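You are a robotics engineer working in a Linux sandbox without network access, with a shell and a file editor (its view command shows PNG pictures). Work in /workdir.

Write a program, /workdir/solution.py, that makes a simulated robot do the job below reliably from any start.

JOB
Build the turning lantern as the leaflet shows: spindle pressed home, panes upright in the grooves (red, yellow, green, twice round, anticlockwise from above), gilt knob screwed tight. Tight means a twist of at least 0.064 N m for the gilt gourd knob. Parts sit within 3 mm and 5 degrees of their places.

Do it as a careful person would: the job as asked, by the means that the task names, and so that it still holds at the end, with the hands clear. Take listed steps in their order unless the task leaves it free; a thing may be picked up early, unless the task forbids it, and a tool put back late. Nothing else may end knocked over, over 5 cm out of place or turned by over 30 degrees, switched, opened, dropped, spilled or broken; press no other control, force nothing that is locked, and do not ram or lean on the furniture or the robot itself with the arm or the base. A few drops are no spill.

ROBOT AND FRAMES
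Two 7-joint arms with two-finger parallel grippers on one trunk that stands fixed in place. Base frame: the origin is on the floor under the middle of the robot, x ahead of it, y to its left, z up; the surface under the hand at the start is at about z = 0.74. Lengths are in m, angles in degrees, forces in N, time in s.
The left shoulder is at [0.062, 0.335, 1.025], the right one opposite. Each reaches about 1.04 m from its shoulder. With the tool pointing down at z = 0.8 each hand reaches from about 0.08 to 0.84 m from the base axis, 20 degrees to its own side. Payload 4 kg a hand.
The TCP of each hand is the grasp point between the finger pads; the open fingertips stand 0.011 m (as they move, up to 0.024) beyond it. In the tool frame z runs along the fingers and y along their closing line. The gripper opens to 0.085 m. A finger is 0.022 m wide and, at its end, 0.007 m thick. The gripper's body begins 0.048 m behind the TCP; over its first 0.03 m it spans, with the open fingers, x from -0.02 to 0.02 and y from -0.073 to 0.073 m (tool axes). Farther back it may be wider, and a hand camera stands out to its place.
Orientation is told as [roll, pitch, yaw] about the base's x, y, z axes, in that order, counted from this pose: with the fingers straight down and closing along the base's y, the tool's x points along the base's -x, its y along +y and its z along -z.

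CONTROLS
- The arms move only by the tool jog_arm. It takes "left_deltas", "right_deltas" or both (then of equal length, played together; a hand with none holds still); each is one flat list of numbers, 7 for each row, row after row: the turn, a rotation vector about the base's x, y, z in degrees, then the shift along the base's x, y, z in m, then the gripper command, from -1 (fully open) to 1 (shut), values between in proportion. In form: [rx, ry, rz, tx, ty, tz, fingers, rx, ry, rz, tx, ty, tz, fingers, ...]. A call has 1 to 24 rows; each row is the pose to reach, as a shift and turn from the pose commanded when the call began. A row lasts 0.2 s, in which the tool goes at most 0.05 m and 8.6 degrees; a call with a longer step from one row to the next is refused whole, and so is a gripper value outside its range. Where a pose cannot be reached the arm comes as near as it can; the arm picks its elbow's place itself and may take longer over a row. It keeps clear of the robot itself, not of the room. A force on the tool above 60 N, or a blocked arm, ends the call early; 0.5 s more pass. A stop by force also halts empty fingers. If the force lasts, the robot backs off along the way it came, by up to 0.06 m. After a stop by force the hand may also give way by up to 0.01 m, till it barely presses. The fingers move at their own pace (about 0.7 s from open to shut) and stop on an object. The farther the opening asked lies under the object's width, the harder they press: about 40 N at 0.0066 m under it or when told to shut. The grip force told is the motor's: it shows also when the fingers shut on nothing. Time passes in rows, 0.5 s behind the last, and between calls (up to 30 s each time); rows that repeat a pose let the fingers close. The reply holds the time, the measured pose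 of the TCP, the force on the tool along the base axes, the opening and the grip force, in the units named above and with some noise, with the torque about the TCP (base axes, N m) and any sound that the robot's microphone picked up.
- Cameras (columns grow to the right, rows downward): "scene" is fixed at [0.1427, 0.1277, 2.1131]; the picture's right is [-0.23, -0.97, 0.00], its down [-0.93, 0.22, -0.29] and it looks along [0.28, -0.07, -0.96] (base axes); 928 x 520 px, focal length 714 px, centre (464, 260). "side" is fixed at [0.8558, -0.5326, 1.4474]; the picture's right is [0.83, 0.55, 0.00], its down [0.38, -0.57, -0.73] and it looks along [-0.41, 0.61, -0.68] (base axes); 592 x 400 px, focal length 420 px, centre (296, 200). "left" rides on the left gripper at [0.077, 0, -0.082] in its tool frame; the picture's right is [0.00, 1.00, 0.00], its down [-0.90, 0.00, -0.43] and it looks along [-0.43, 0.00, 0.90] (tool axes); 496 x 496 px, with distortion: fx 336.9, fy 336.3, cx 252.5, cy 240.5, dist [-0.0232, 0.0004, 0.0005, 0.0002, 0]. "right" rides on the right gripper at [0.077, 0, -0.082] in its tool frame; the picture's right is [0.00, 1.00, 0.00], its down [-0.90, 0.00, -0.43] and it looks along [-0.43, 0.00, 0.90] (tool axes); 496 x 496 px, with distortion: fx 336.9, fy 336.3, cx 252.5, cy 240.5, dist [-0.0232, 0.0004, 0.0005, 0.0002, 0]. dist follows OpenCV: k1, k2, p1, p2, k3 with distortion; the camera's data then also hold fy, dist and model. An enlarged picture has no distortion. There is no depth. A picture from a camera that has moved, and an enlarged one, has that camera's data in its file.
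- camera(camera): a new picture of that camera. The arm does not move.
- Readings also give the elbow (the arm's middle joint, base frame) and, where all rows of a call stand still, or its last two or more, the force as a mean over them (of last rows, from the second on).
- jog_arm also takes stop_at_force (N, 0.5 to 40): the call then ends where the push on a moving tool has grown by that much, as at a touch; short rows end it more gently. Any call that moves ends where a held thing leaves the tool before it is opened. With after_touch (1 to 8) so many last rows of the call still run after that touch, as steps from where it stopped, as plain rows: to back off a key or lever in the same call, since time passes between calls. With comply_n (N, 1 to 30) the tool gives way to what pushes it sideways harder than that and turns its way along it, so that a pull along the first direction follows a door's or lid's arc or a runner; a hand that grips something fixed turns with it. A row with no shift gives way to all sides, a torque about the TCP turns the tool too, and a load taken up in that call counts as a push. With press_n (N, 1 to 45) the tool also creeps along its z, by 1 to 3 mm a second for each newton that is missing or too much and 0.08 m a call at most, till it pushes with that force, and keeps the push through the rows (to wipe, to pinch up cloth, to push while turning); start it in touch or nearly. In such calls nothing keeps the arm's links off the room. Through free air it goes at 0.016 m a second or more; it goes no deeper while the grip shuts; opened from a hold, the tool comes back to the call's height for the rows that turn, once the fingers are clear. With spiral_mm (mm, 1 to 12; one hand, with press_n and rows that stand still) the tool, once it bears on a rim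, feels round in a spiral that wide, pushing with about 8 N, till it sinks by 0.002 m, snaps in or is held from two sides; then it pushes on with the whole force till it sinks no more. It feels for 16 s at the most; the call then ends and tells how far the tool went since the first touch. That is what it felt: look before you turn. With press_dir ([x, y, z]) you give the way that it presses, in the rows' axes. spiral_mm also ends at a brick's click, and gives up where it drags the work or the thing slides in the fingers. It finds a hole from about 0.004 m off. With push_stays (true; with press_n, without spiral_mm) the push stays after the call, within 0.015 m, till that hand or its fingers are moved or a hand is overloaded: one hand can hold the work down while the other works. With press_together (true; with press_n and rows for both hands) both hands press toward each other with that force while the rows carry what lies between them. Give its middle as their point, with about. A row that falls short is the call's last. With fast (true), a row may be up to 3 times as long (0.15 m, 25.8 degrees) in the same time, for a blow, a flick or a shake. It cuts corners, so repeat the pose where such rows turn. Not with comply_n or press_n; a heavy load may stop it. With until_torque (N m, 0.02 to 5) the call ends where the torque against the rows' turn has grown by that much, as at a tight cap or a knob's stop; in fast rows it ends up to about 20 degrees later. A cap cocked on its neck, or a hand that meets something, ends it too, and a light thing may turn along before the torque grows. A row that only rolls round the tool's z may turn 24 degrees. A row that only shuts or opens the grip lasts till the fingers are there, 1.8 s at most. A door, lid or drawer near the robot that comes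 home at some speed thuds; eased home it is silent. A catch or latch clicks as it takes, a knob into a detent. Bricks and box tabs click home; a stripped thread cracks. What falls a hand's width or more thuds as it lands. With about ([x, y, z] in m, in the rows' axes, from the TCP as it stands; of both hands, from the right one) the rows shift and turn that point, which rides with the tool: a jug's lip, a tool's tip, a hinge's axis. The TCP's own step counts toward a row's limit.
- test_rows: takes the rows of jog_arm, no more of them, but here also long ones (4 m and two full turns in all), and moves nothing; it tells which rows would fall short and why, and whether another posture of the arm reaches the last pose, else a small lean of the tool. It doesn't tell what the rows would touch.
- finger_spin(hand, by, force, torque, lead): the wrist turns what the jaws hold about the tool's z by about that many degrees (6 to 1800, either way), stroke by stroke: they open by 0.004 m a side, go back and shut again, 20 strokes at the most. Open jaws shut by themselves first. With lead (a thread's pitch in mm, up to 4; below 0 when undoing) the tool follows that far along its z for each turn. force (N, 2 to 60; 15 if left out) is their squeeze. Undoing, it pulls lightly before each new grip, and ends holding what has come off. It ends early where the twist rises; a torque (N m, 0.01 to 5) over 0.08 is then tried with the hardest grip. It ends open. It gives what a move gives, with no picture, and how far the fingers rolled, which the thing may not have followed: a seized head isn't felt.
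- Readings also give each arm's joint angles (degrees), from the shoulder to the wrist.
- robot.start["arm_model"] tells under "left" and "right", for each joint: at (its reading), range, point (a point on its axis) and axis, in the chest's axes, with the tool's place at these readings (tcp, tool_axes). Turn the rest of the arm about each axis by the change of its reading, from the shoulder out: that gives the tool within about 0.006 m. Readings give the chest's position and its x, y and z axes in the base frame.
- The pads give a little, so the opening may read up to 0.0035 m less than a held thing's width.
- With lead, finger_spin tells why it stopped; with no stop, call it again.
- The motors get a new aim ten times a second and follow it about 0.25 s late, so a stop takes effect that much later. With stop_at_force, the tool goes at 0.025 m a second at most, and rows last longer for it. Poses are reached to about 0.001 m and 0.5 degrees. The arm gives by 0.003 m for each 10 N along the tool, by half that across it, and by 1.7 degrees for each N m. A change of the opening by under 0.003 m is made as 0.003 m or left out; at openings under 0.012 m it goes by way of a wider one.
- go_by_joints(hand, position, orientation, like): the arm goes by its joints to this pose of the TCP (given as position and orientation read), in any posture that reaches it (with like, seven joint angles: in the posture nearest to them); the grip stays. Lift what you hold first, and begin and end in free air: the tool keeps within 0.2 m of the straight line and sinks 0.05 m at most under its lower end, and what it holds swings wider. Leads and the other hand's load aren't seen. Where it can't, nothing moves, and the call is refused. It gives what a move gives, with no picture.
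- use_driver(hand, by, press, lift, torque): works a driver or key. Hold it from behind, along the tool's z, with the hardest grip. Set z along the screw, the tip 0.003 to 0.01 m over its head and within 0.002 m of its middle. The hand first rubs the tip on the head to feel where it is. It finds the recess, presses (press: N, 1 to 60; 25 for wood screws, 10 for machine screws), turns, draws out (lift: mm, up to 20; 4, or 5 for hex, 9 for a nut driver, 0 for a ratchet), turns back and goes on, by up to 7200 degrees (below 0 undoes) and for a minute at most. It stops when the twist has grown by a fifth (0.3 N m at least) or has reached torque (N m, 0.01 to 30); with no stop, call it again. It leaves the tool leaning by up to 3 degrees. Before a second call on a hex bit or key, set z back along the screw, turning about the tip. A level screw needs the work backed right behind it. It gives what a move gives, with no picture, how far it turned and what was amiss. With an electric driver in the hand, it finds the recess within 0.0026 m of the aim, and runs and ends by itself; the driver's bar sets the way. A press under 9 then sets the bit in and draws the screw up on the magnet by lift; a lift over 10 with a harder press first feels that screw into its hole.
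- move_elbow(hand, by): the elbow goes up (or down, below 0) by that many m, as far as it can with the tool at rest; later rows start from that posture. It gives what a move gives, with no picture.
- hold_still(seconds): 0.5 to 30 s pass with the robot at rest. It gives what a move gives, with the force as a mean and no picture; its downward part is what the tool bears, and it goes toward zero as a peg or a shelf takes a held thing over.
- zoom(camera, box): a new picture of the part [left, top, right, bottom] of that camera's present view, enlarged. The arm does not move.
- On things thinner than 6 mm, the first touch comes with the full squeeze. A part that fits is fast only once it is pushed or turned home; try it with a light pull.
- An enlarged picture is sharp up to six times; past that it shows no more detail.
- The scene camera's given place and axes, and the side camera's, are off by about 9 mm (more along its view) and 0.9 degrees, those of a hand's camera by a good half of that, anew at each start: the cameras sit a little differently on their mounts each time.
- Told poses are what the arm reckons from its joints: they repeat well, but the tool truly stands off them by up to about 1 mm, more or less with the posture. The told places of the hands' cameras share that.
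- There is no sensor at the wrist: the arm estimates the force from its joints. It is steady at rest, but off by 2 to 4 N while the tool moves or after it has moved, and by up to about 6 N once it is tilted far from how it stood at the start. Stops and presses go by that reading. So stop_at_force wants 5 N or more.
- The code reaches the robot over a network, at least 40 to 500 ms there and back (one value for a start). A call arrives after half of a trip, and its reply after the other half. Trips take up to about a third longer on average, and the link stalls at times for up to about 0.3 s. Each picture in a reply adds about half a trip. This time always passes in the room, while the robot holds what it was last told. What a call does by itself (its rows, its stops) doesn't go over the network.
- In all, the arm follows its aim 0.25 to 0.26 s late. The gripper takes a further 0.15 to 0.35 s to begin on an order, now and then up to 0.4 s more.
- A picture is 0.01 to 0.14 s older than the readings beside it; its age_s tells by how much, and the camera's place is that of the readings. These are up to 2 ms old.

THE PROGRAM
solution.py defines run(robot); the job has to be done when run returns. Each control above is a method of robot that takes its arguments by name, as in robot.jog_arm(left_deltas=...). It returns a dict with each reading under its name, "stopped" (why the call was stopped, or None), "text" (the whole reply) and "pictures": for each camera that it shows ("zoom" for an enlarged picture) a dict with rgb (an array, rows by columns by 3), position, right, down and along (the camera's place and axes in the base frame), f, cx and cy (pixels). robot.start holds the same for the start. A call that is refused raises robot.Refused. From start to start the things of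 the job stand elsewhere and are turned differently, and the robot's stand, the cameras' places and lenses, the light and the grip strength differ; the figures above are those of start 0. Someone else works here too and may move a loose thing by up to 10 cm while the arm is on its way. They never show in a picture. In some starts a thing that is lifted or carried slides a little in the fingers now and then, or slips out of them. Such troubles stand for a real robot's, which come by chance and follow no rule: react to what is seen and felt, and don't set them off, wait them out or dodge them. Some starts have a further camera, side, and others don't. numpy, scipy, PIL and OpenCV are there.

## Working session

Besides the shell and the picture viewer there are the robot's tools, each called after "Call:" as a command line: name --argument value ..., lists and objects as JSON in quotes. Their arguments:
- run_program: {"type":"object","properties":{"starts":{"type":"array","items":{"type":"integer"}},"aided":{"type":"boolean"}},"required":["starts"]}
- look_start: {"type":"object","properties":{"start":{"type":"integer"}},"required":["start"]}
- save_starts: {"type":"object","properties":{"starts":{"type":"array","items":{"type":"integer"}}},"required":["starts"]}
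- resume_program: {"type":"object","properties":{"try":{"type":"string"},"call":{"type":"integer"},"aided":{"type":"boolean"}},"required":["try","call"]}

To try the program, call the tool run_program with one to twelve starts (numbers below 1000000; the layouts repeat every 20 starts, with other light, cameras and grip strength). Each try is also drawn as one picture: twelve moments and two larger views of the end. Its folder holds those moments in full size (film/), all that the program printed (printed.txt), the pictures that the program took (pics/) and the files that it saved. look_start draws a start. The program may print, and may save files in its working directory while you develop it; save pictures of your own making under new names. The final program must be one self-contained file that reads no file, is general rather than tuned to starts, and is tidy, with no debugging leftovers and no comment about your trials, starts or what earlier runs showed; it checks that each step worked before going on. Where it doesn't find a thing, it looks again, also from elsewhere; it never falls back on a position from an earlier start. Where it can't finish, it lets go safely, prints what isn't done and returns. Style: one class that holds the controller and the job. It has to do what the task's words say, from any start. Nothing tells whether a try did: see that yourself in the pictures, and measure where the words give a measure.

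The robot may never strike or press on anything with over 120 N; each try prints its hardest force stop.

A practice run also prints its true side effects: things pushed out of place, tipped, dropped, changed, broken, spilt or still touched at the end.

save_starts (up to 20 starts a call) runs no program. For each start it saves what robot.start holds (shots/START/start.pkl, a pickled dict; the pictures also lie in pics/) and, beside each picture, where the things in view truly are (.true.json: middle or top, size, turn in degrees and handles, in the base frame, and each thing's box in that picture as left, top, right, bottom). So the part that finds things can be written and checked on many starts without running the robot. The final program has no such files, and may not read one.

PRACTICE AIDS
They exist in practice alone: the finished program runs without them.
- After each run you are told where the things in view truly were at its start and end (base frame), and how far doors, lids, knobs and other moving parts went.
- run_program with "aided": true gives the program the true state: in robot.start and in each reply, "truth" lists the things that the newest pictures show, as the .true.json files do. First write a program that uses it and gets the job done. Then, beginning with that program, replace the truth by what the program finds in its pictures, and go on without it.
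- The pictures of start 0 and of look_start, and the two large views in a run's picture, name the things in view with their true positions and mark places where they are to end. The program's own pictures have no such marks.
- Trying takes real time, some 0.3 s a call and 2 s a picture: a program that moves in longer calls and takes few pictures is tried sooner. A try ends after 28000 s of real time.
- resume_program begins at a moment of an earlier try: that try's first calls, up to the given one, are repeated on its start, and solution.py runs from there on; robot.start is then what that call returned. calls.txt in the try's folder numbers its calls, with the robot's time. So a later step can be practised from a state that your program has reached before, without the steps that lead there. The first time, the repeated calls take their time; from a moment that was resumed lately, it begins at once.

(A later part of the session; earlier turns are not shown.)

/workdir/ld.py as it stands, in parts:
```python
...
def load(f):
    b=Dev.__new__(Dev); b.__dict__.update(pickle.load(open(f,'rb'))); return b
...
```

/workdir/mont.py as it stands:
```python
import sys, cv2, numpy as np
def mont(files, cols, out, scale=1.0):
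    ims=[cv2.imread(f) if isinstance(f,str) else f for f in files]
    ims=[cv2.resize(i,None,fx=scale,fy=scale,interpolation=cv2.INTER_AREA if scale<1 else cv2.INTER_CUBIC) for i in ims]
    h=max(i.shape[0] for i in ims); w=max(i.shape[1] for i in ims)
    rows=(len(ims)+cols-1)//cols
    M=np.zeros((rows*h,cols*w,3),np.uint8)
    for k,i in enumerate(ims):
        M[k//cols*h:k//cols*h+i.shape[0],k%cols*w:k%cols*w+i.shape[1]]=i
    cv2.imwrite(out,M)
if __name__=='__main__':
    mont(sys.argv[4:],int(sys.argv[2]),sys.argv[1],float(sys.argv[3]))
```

View /tmp/m.png

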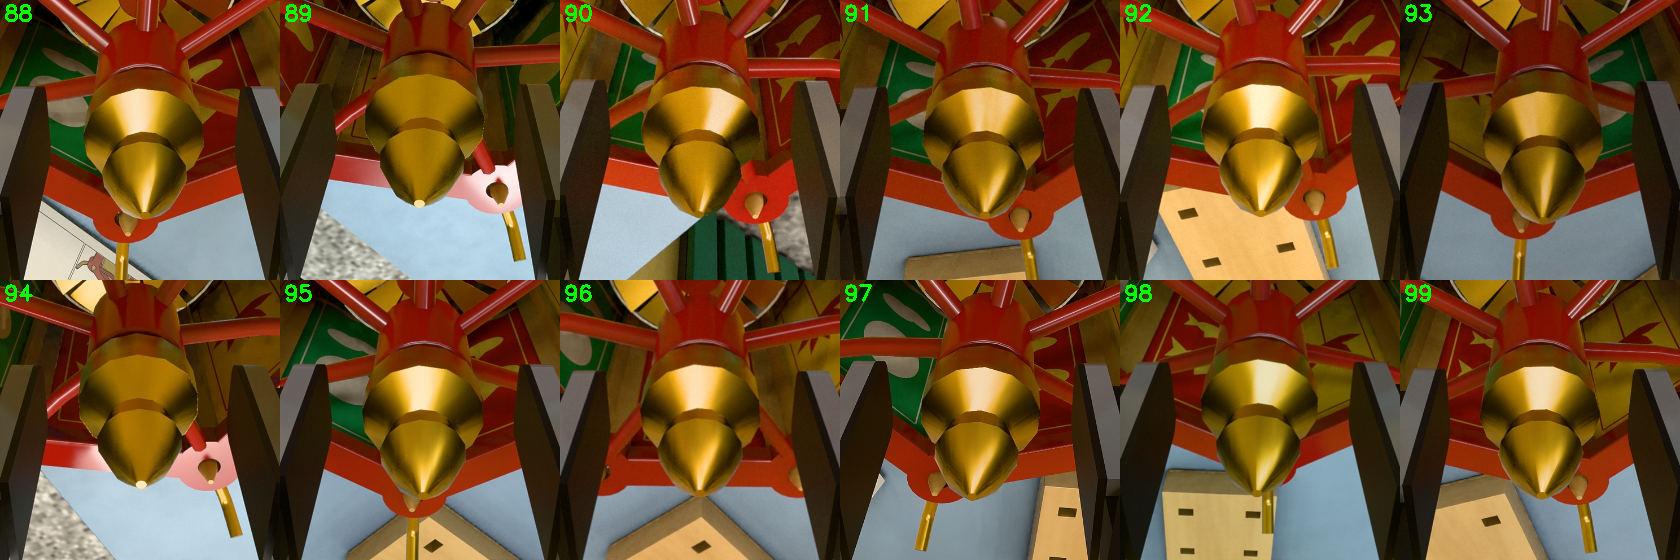

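```bash
cd /workdir && python3 - <<'P'
import json,glob,numpy as np
for s in range(88,100):
    d=f'runs/048_start{s}'; fs=sorted(glob.glob(f'{d}/pics/*zoom.json'),key=lambda n:int(n.split('/')[-1].split('_')[0]))
    J=[(int(f.split('/')[-1].split('_')[0]),json.load(open(f))) for f in fs]
    wide=[(n,round(j['position'][2],2)) for n,j in J if j['f']<345 and n>20]
    print(s,len(J),'whole views',wide)
P
ls runs/048_start90/pics/*zoom.png | sed 's/.*\///' | head -30 | tr '\n' ' '
```

```text
88 108 whole views [(41, 1.18), (42, 1.18), (54, 0.9), (91, 0.9), (113, 0.92), (363, 0.91), (370, 1.05), (371, 1.05), (376, 1.07)]
89 111 whole views [(42, 1.18), (43, 1.18), (54, 0.9), (74, 0.9), (135, 0.92), (376, 0.91), (384, 1.05), (385, 1.05)]
90 130 whole views [(41, 1.18), (42, 1.18), (53, 0.9), (266, 1.07), (268, 1.07), (271, 1.07), (273, 1.07), (432, 0.91), (440, 1.05), (441, 1.05), (446, 1.07)]
91 109 whole views [(41, 1.18), (42, 1.18), (71, 0.9), (386, 0.91), (393, 1.05), (394, 1.05), (399, 1.07)]
92 117 whole views [(40, 1.18), (41, 1.18), (90, 0.9), (111, 0.98), (142, 0.92), (399, 0.91), (406, 1.05), (407, 1.05), (412, 1.07)]
93 115 whole views [(41, 1.18), (42, 1.18), (71, 0.9), (408, 0.91), (415, 1.05), (416, 1.05), (421, 1.07)]
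94 112 whole views [(41, 1.18), (42, 1.18), (53, 0.9), (369, 0.91), (377, 1.05), (378, 1.05), (383, 1.07)]
95 108 whole views [(41, 1.18), (42, 1.18), (72, 0.9), (364, 0.91), (371, 1.05), (372, 1.05)]
96 116 whole views [(43, 1.18), (44, 1.18), (55, 0.9), (74, 0.9), (406, 0.91), (413, 1.05), (414, 1.05), (420, 1.07)]
97 109 whole views [(41, 1.18), (42, 1.18), (91, 0.9), (372, 0.91), (379, 1.05), (380, 1.05), (385, 1.07)]
98 118 whole views [(40, 1.18), (41, 1.18), (45, 0.89), (56, 0.9), (76, 0.9), (95, 0.9), (104, 0.89), (126, 0.92), (376, 0.91), (387, 0.91), (394, 1.05), (395, 1.05), (398, 1.05), (399, 1.05), (404, 1.07)]
99 114 whole views [(57, 1.18), (58, 1.18), (69, 0.9), (88, 0.9), (384, 0.91), (392, 1.05), (393, 1.05), (398, 1.07)]
006_zoom.png 007_zoom.png 010_zoom.png 012_zoom.png 015_zoom.png 017_zoom.png 020_zoom.png 026_zoom.png 028_zoom.png 031_zoom.png 033_zoom.png 036_zoom.png 041_zoom.png 042_zoom.png 045_zoom.png 053_zoom.png 054_zoom.png 060_zoom.png 063_zoom.png 071_zoom.png 072_zoom.png 078_zoom.png 080_zoom.png 088_zoom.png 089_zoom.png 095_zoom.png 097_zoom.png 109_zoom.png 112_zoom.png 121_zoom.png 
```

```bash
cd /workdir && python3 - <<'P'
import glob,cv2,numpy as np
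for name,starts in (('a',(90,98)),('b',(92,96))):
    blocks=[]
    for s in starts:
        fs=sorted(glob.glob(f'runs/048_start{s}/pics/*zoom.png'),key=lambda n:int(n.split('/')[-1].split('_')[0]))[14:]
        ims=[]
        for f in fs:
            im=cv2.resize(cv2.imread(f),(88,88),interpolation=cv2.INTER_AREA); cv2.putText(im,f.split('/')[-1].split('_')[0],(1,11),0,0.38,(0,255,0),1); ims.append(im)
        ims+=[np.zeros_like(ims[0])]*(-len(ims)%22)
        blocks+=[np.hstack(ims[i:i+22]) for i in range(0,len(ims),22)]+[np.full((8,88*22,3),255,np.uint8)]
    cv2.imwrite(f'/tmp/s{name}.png',np.vstack(blocks))
P
```

```text
(no output)
```

View /tmp/sa.png

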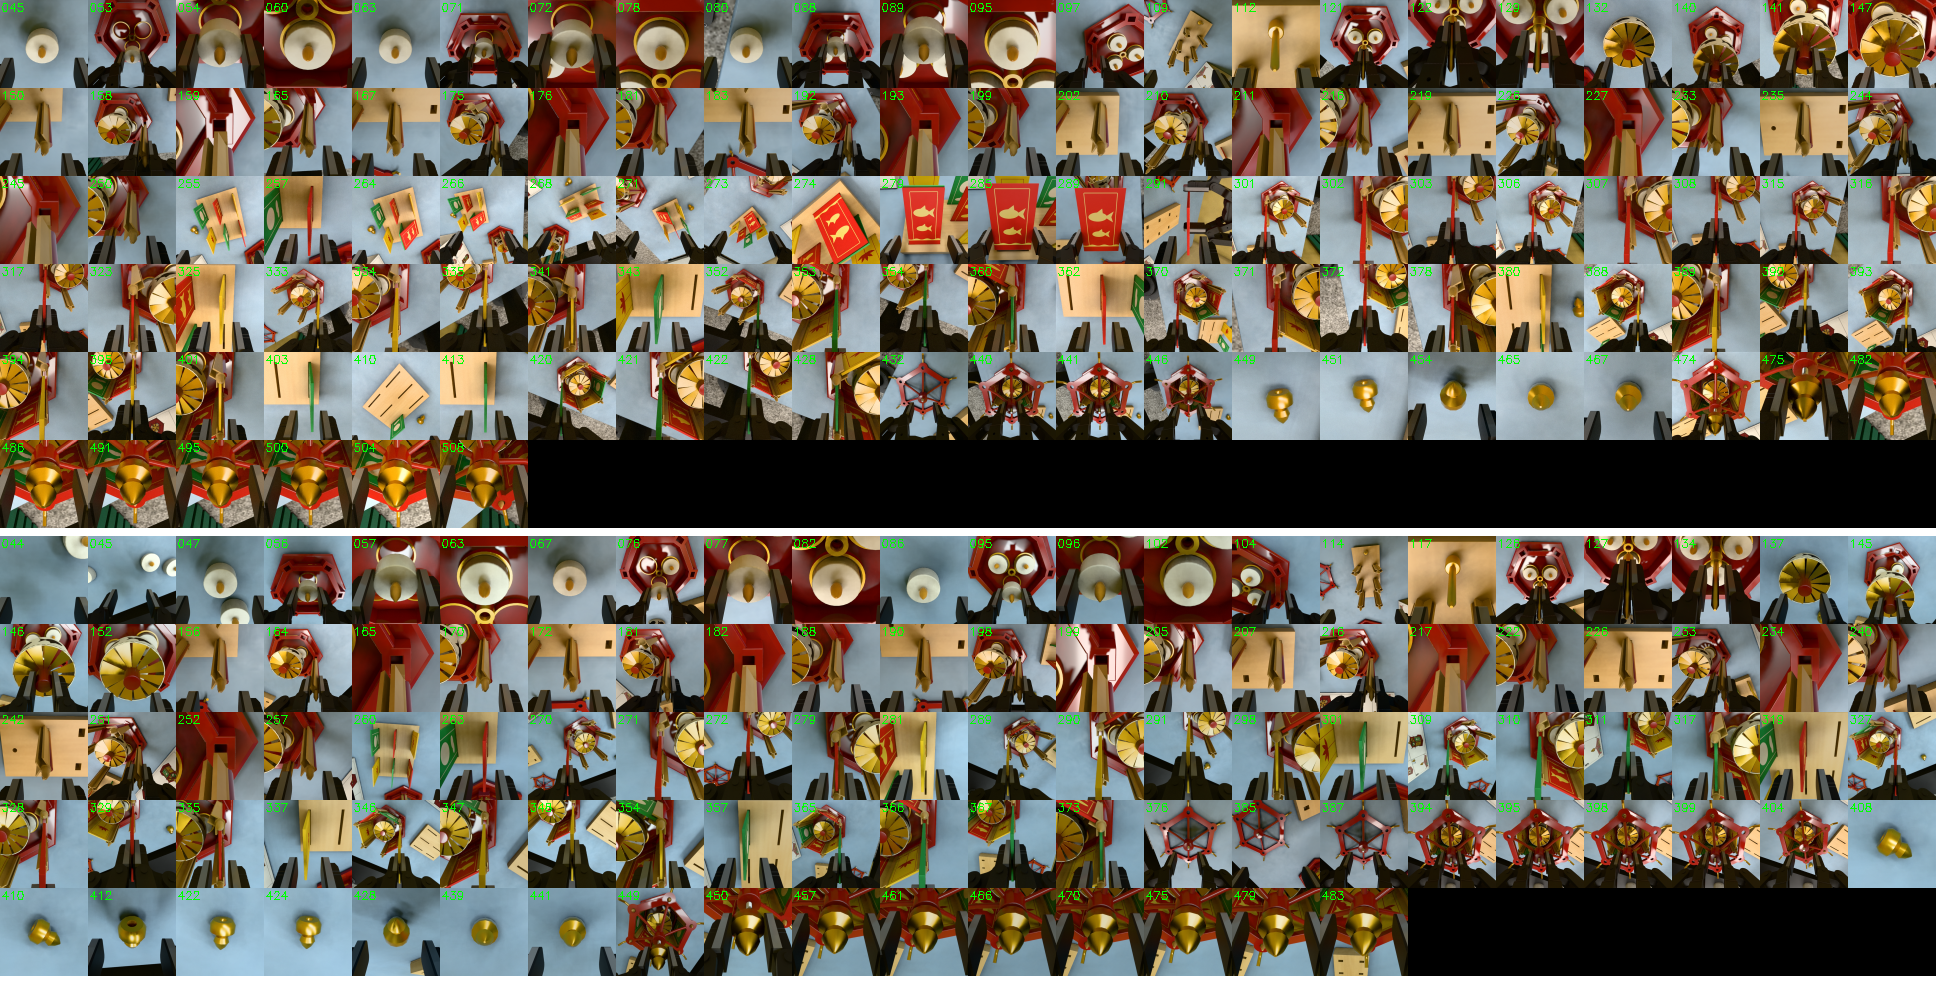

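View /tmp/sb.png

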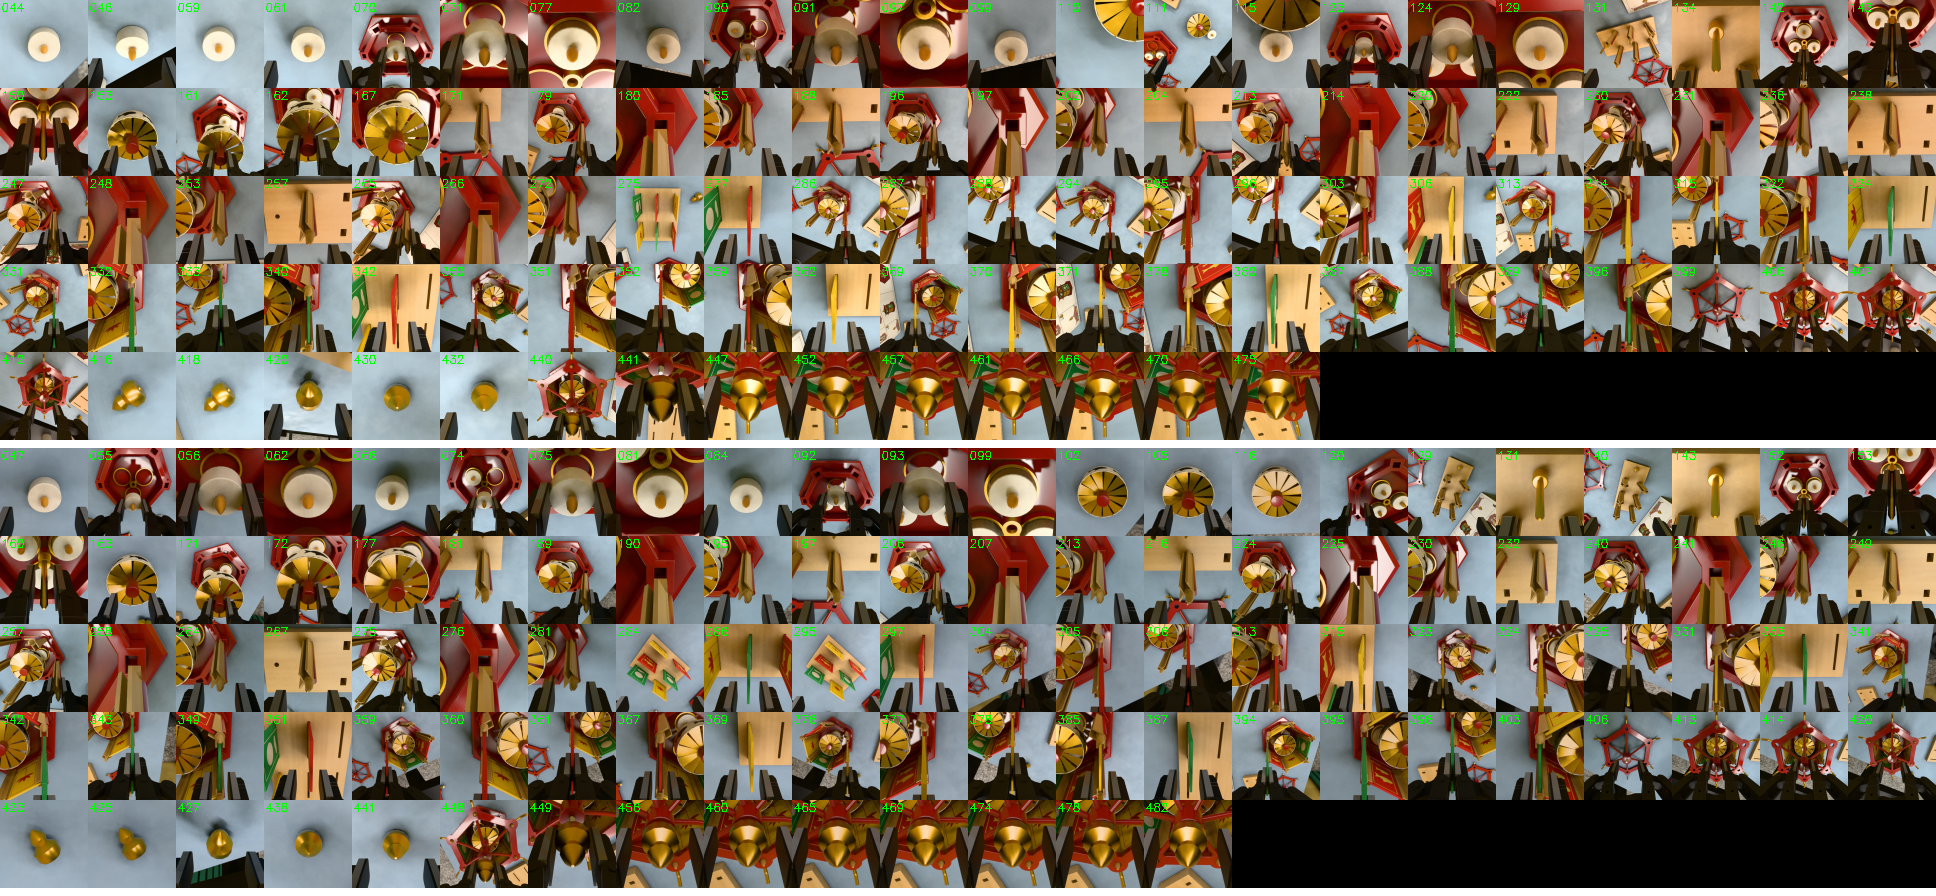

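```bash
cd /workdir && python3 - <<'P'
import glob,cv2,numpy as np
blocks=[]
for s in (88,89,91,93,94,95,97,99):
    fs=sorted(glob.glob(f'runs/048_start{s}/pics/*zoom.png'),key=lambda n:int(n.split('/')[-1].split('_')[0]))[14:-6]
    ims=[cv2.resize(cv2.imread(f),(60,60),interpolation=cv2.INTER_AREA) for f in fs]
    cv2.putText(ims[0],str(s),(1,14),0,0.55,(0,255,0),2)
    ims+=[np.zeros_like(ims[0])]*(-len(ims)%32)
    blocks+=[np.hstack(ims[i:i+32]) for i in range(0,len(ims),32)]+[np.full((6,60*32,3),255,np.uint8)]
cv2.imwrite('/tmp/sa.png',np.vstack(blocks))
P
cd runs/048_start90/pics && python3 ../../../mont.py /tmp/m.png 4 0.8 289_zoom.png 333_zoom.png 388_zoom.png 420_zoom.png
```

```text
(no output)
```

View /tmp/m.png

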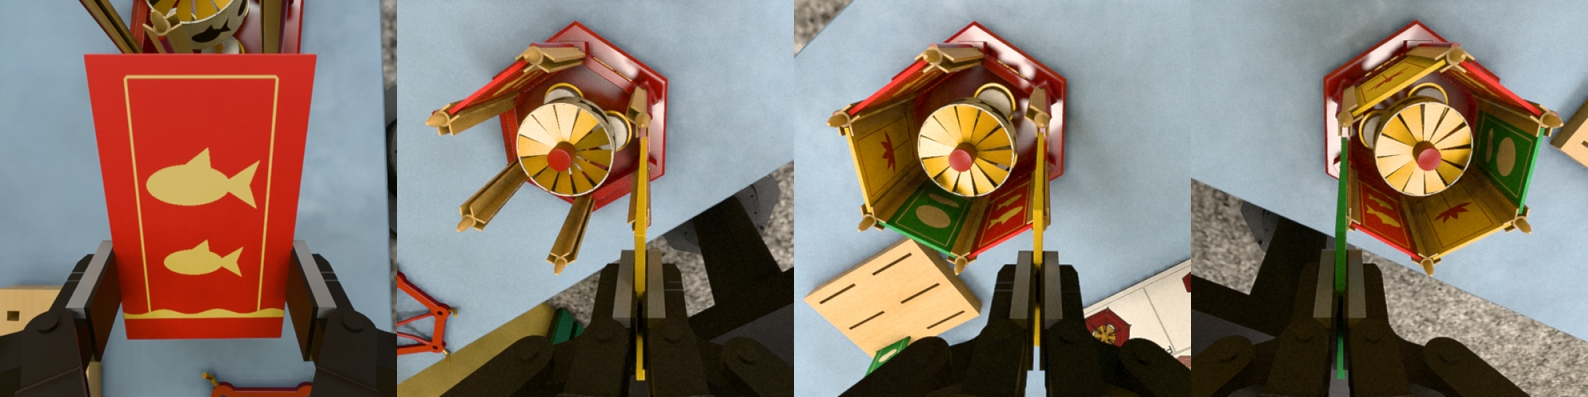

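View /tmp/sa.png

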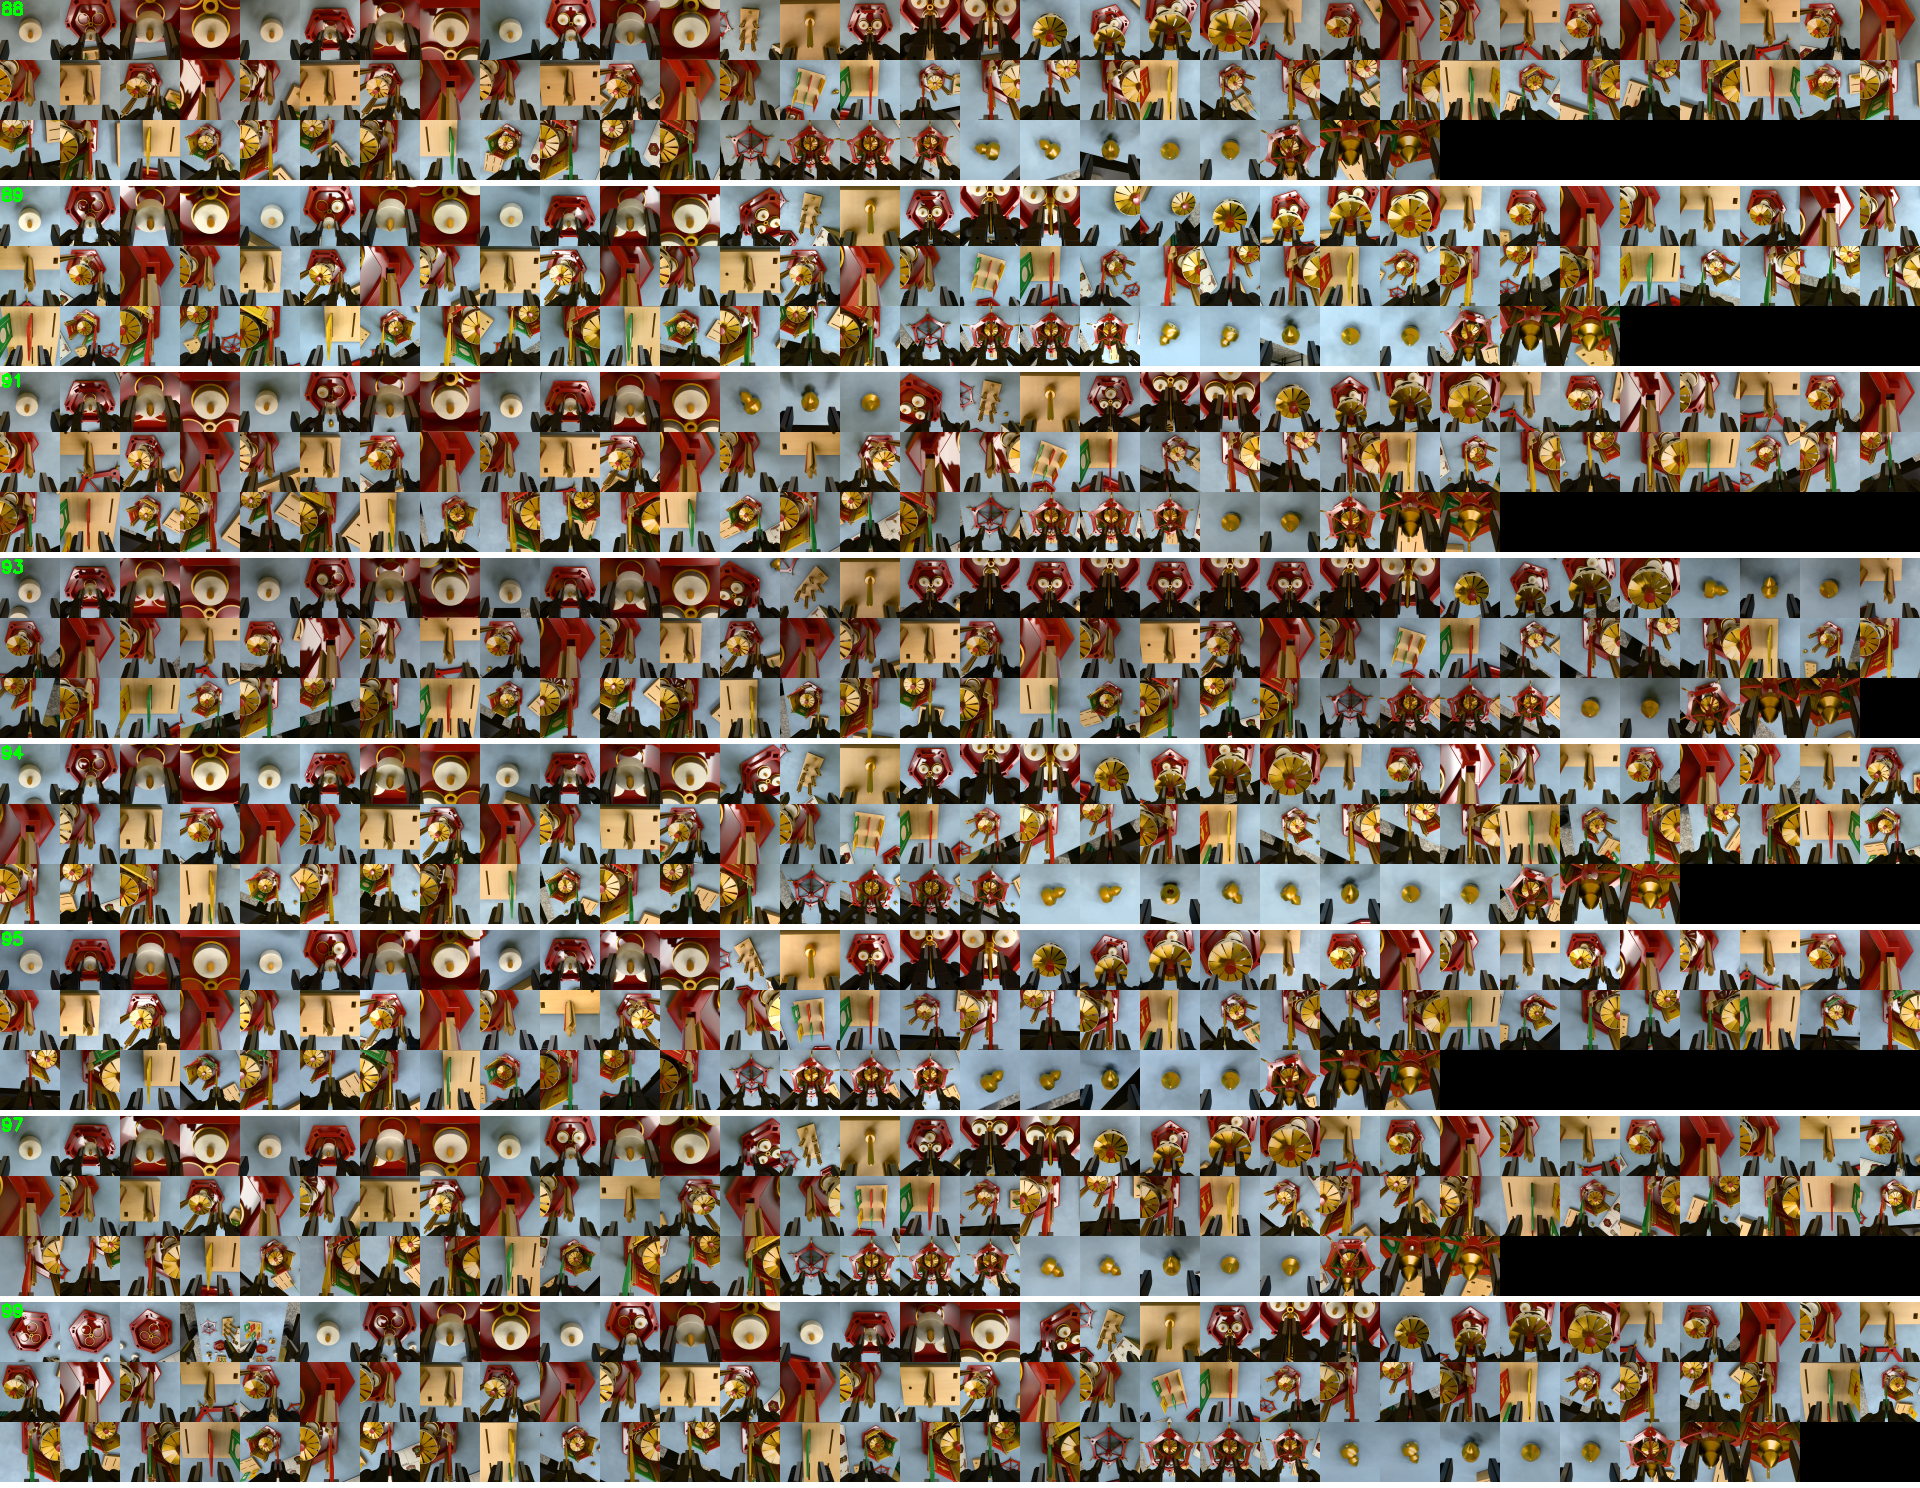

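```bash
cd /workdir && cmp solution.py runs/048_start99/solution.py && echo "same file as was tried"; grep -n -E 'open\(|pickle|truth|imread|imwrite|print\(|sleep|DEV|TODO' solution.py; grep -c '^class ' solution.py; grep -n -E '^(import|from) ' solution.py; grep -n '#' solution.py | grep -v -- '------' | cut -c1-150
```

```text
same file as was tried
2079:            print(f"Stopped, as {trouble}. Not done: {', '.join(left + ['screwing the knob tight'])}.")
1
8:from contextlib import suppress
9:from types import SimpleNamespace as Record
11:import cv2
12:import numpy as np
13:from scipy.optimize import least_squares
14:from scipy.spatial import ConvexHull
15:from scipy.spatial.transform import Rotation
239:# Simpler and slightly larger models, to keep clear of.
256:# Places in the racks (the rows nearest to the robot first) and in the lantern.
592:# The ways a part may rest: its template, its pose in the template's frame, and how far off that may be.
603:# For the search after a fall: the colour that gives a part away, and the things that do not have it.
974:# How high over its seat a part is held for a look, and how high it may first touch (mm).
978:WIDE = 0.06  # A grip wider than this takes a pane by its edges: gently, and with the fingertips well down.
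1991:            # A part that seems to lie under its seat is merely nearer to the camera than it looks.
```

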